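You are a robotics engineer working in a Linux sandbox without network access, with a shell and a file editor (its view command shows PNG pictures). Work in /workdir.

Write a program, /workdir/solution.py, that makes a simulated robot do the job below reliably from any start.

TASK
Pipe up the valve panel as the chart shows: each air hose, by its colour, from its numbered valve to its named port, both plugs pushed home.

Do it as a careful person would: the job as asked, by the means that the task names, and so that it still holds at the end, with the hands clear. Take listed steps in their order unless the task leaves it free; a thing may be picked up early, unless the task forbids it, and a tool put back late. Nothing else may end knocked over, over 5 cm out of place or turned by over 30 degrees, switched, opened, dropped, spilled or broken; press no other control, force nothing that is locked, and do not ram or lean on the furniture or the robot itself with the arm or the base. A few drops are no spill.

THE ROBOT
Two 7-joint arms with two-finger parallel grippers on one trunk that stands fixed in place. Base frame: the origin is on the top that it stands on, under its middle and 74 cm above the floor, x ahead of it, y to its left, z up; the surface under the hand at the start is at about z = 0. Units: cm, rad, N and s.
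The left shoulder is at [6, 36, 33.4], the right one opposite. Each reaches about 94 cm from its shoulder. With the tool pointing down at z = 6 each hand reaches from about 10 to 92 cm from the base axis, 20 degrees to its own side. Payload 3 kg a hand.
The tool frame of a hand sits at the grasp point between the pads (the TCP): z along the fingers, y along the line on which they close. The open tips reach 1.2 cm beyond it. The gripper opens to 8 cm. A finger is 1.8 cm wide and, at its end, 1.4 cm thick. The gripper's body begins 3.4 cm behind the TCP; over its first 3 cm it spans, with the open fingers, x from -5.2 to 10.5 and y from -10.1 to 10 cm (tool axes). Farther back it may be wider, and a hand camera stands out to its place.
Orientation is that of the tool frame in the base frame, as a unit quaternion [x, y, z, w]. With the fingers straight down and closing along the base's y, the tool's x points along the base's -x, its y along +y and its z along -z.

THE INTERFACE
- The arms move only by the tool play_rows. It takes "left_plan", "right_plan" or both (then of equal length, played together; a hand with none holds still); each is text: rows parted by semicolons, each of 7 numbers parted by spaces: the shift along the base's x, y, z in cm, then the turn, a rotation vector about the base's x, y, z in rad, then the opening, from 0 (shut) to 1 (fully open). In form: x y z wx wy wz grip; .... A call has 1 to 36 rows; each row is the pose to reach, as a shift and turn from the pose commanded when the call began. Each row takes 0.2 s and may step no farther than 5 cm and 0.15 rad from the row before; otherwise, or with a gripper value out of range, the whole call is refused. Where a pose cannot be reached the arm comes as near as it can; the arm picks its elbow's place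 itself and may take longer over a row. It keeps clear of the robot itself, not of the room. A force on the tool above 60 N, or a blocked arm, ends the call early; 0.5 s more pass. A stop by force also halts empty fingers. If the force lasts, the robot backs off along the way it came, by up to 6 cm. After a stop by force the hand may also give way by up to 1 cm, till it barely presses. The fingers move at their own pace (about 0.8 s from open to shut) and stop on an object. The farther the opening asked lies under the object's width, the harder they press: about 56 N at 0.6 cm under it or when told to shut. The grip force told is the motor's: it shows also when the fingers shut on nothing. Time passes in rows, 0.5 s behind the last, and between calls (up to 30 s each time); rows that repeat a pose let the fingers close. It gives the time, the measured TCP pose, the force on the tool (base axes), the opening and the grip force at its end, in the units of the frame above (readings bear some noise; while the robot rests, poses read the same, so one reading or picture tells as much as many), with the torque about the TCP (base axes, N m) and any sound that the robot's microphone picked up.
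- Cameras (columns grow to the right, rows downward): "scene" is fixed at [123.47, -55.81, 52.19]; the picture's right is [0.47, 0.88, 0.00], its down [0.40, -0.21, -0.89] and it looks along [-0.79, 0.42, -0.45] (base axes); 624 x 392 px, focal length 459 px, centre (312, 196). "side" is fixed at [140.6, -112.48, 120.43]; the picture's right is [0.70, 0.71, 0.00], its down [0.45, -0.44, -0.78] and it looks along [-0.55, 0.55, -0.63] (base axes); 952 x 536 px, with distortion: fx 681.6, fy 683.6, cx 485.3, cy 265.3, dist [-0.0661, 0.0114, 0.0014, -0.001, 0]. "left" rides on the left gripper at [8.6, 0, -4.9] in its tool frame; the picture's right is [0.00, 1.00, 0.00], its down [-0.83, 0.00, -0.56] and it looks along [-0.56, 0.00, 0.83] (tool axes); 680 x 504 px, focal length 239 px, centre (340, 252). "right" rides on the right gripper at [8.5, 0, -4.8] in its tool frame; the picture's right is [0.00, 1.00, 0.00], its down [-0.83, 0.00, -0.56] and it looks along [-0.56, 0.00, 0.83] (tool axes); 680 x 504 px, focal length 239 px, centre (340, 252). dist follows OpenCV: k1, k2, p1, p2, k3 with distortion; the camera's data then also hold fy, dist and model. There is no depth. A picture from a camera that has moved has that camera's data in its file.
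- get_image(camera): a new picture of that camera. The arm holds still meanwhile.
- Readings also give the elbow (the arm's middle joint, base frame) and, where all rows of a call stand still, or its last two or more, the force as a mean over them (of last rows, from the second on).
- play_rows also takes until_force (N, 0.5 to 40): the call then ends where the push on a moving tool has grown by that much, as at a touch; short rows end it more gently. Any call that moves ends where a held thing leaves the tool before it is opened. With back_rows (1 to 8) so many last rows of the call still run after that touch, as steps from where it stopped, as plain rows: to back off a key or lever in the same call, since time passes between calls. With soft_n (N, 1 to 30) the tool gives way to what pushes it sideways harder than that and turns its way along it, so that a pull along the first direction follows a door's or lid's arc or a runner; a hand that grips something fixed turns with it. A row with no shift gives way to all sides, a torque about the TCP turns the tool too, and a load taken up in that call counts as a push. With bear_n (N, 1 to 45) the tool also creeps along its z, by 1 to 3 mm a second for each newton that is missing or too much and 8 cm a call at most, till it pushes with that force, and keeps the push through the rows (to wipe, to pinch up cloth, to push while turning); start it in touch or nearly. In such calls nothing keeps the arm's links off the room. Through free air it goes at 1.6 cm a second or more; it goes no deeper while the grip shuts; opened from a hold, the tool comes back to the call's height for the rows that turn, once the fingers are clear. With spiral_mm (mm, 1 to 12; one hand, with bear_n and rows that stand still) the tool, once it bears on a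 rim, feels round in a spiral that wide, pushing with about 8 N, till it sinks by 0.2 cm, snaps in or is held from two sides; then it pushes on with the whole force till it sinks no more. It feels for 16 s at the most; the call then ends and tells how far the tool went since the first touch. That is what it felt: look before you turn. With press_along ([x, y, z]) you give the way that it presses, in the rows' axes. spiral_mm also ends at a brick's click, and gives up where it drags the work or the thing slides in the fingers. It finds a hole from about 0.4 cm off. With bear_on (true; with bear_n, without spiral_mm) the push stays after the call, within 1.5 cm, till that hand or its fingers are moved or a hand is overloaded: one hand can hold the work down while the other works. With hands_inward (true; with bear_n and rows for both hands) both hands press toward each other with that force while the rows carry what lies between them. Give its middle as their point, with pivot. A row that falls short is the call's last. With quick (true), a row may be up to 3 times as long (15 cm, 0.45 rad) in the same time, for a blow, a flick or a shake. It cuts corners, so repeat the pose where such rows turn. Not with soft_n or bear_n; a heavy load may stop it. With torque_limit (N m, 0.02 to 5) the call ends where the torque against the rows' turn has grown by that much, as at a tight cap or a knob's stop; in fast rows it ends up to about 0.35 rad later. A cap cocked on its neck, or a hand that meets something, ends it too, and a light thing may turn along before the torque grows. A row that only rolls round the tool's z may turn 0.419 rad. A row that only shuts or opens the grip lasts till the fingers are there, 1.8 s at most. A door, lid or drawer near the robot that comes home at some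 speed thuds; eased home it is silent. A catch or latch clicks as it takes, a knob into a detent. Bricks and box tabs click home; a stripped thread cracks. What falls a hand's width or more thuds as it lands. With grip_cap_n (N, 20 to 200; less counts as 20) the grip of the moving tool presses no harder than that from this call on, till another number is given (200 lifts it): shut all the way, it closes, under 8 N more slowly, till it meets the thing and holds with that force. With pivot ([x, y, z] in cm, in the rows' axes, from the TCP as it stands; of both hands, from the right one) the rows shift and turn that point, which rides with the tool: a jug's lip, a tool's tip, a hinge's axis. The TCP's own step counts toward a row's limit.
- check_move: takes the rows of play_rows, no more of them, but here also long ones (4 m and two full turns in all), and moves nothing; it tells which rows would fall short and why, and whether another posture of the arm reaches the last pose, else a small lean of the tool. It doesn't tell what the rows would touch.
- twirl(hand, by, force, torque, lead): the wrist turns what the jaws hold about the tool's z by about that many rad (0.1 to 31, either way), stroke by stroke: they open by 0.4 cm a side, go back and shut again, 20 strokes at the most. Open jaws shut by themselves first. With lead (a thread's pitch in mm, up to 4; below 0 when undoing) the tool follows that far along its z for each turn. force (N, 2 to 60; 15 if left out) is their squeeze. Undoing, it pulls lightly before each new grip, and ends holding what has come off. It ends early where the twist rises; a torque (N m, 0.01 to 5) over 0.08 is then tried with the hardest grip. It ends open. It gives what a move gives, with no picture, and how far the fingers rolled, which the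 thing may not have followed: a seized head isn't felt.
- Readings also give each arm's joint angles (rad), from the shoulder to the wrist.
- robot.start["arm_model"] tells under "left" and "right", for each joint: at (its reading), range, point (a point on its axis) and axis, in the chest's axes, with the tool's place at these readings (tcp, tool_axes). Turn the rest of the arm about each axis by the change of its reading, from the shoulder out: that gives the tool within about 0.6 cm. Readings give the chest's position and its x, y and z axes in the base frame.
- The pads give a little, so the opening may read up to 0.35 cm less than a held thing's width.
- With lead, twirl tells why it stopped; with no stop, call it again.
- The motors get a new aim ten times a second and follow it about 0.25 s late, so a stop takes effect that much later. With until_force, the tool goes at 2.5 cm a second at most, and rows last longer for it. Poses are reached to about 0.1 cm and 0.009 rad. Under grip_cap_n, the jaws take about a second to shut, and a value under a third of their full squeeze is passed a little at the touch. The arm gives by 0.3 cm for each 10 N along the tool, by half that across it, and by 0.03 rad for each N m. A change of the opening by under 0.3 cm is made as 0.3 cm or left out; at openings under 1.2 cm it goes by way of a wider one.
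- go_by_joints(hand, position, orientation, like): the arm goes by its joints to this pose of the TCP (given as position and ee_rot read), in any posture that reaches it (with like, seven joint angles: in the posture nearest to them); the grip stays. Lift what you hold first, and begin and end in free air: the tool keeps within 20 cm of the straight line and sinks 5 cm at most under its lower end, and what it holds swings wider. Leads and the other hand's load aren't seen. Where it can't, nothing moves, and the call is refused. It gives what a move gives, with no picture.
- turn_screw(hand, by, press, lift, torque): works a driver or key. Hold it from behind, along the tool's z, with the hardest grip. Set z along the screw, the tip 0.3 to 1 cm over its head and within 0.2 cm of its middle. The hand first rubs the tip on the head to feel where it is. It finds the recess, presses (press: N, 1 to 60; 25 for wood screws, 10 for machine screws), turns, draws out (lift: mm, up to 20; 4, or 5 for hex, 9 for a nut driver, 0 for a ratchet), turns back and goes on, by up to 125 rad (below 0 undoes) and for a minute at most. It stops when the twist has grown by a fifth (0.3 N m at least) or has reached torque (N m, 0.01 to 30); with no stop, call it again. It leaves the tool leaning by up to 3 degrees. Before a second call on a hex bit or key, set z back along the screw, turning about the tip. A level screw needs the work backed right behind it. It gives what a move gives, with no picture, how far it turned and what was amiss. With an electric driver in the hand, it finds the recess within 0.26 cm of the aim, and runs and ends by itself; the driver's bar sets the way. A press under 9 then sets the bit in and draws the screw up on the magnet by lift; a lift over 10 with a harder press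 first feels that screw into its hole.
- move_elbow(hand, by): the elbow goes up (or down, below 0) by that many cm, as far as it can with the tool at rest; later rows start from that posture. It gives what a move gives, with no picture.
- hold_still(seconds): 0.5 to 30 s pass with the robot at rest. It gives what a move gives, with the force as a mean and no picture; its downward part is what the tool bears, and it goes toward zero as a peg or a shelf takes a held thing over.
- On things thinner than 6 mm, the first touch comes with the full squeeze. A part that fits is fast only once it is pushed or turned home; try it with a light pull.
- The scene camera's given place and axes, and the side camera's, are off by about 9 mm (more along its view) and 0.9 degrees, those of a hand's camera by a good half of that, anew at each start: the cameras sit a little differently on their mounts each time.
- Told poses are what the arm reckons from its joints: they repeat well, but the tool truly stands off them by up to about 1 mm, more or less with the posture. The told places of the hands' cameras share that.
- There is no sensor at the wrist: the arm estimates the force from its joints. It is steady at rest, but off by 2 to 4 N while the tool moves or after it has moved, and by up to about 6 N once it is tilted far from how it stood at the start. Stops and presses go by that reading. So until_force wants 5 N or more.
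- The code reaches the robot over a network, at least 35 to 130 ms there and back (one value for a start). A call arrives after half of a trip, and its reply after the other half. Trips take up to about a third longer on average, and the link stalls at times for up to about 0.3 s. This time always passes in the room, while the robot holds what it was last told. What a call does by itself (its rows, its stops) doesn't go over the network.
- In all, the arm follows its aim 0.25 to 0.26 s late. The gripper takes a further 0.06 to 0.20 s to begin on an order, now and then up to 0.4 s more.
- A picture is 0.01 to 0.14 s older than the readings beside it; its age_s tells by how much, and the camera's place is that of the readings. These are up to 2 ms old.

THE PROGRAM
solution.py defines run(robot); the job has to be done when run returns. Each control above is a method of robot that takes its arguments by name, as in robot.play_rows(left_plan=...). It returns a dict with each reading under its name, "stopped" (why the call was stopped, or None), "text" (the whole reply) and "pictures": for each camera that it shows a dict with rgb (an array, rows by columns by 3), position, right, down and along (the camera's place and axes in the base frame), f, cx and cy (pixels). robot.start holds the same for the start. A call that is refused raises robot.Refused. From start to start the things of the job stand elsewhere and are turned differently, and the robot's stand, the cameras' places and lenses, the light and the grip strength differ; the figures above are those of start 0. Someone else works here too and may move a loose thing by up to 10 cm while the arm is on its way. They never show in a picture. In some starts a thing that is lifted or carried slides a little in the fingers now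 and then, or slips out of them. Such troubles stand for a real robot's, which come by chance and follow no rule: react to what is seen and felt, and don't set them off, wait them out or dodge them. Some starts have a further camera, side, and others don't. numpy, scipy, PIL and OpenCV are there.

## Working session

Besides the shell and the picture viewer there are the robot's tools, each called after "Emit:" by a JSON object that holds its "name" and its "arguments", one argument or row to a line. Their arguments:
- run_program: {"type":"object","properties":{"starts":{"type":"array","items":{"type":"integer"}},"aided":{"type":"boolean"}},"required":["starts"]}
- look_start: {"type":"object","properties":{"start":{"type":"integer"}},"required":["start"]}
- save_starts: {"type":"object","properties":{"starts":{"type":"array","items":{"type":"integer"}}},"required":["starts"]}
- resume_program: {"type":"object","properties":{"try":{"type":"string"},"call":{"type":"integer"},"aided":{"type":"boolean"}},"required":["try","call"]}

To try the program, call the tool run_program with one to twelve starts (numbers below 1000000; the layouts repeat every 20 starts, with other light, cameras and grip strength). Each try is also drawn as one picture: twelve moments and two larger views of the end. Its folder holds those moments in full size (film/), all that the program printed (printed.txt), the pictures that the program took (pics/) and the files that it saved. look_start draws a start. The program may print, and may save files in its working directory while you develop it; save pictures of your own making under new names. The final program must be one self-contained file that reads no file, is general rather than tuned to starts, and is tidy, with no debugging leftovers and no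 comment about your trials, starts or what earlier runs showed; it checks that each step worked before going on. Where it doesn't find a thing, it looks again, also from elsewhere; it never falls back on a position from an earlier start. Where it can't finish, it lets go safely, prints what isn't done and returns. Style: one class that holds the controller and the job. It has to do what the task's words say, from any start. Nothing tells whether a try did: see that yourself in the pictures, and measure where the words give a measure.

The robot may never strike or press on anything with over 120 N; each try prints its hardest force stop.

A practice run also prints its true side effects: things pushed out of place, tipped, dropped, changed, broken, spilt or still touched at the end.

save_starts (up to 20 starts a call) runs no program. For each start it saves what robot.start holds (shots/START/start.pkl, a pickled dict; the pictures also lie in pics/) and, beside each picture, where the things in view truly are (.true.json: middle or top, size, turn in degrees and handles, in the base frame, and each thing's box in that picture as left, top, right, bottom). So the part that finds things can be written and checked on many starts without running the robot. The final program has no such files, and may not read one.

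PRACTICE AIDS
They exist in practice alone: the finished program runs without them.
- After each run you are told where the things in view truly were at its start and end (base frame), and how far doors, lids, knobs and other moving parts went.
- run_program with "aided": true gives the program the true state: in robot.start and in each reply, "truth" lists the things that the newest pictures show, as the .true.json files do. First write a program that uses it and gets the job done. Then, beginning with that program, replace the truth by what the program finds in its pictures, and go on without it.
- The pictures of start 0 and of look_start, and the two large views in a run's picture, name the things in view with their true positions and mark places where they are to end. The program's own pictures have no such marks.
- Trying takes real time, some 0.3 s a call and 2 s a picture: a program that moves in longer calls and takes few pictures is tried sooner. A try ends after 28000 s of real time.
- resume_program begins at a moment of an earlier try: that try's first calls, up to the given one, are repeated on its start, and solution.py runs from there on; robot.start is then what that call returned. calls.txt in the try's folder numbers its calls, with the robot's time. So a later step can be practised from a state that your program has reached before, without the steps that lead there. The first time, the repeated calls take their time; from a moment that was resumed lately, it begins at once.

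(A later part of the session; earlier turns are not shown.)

View /workdir/tmp/a.png

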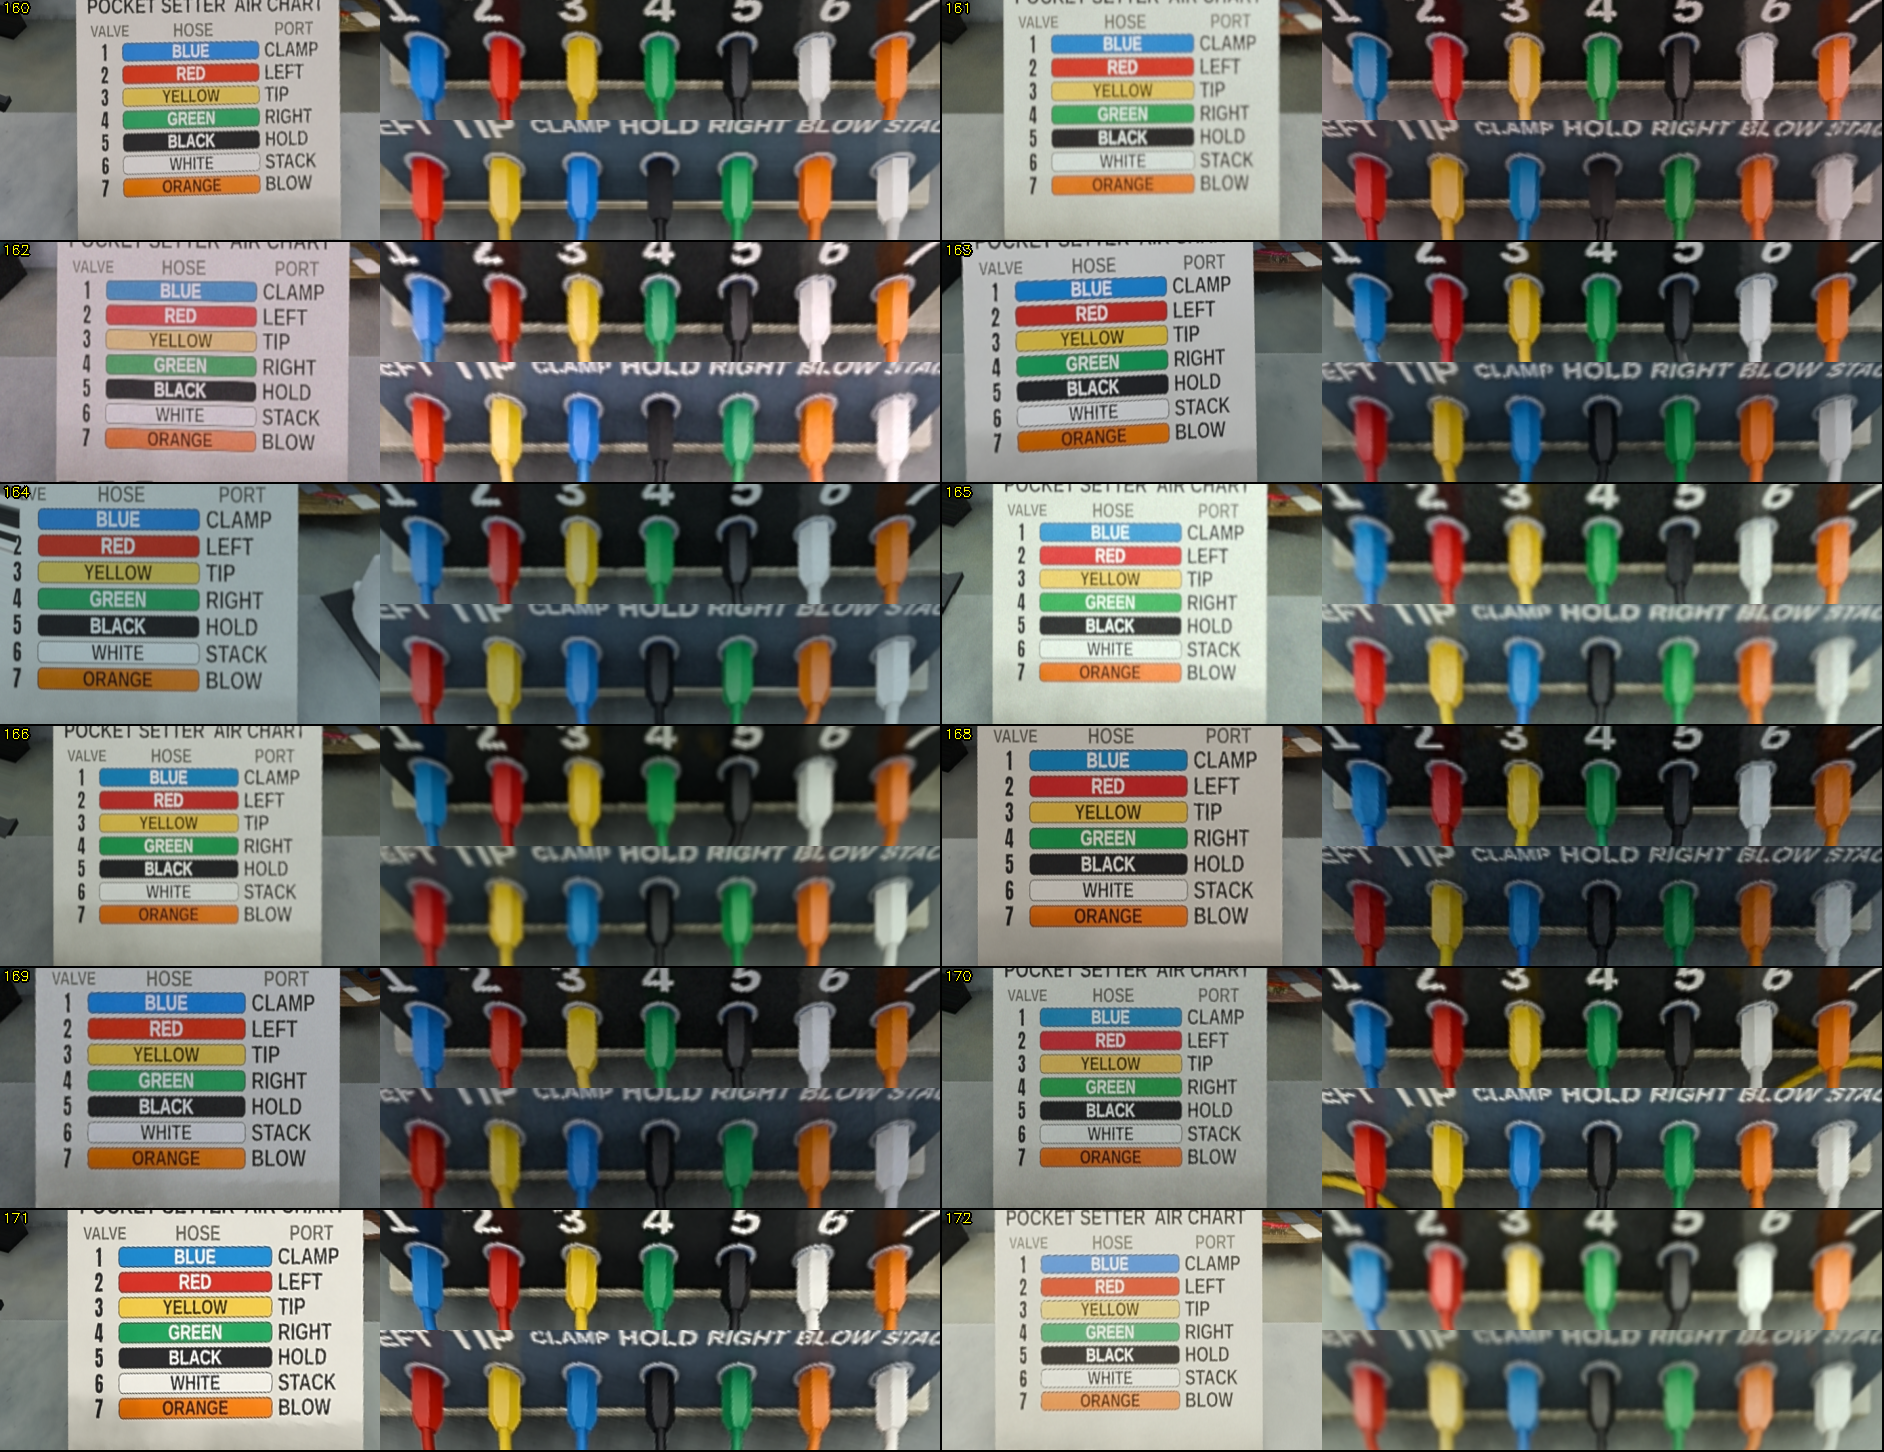

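View /workdir/runs/040_start163/film.png

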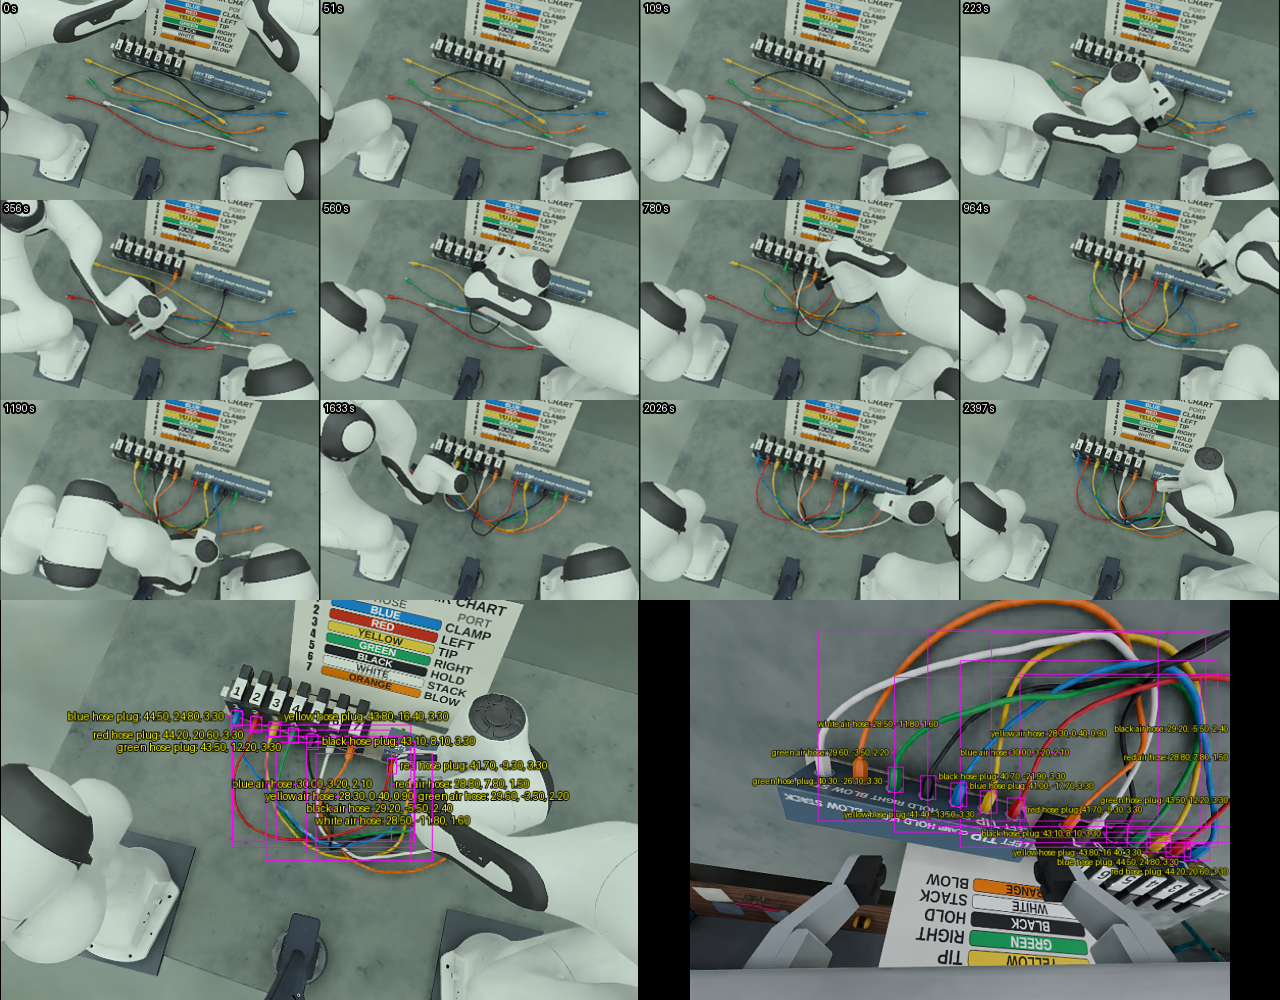

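```bash
cd /workdir && cmp solution.py runs/040_start163/solution.py && echo "identical to tested file"; grep -nE "open\(|pickle|imwrite|imread|truth|\.note|print\(|^class |^def run|TODO|debug" solution.py; python3 -m py_compile solution.py && echo compiles
```

```text
identical to tested file
847:class PanelPiper:
1584:            print(f"Not pushed home: {self.unfinished()} ({trouble}).")
1587:def run(robot):
compiles
```

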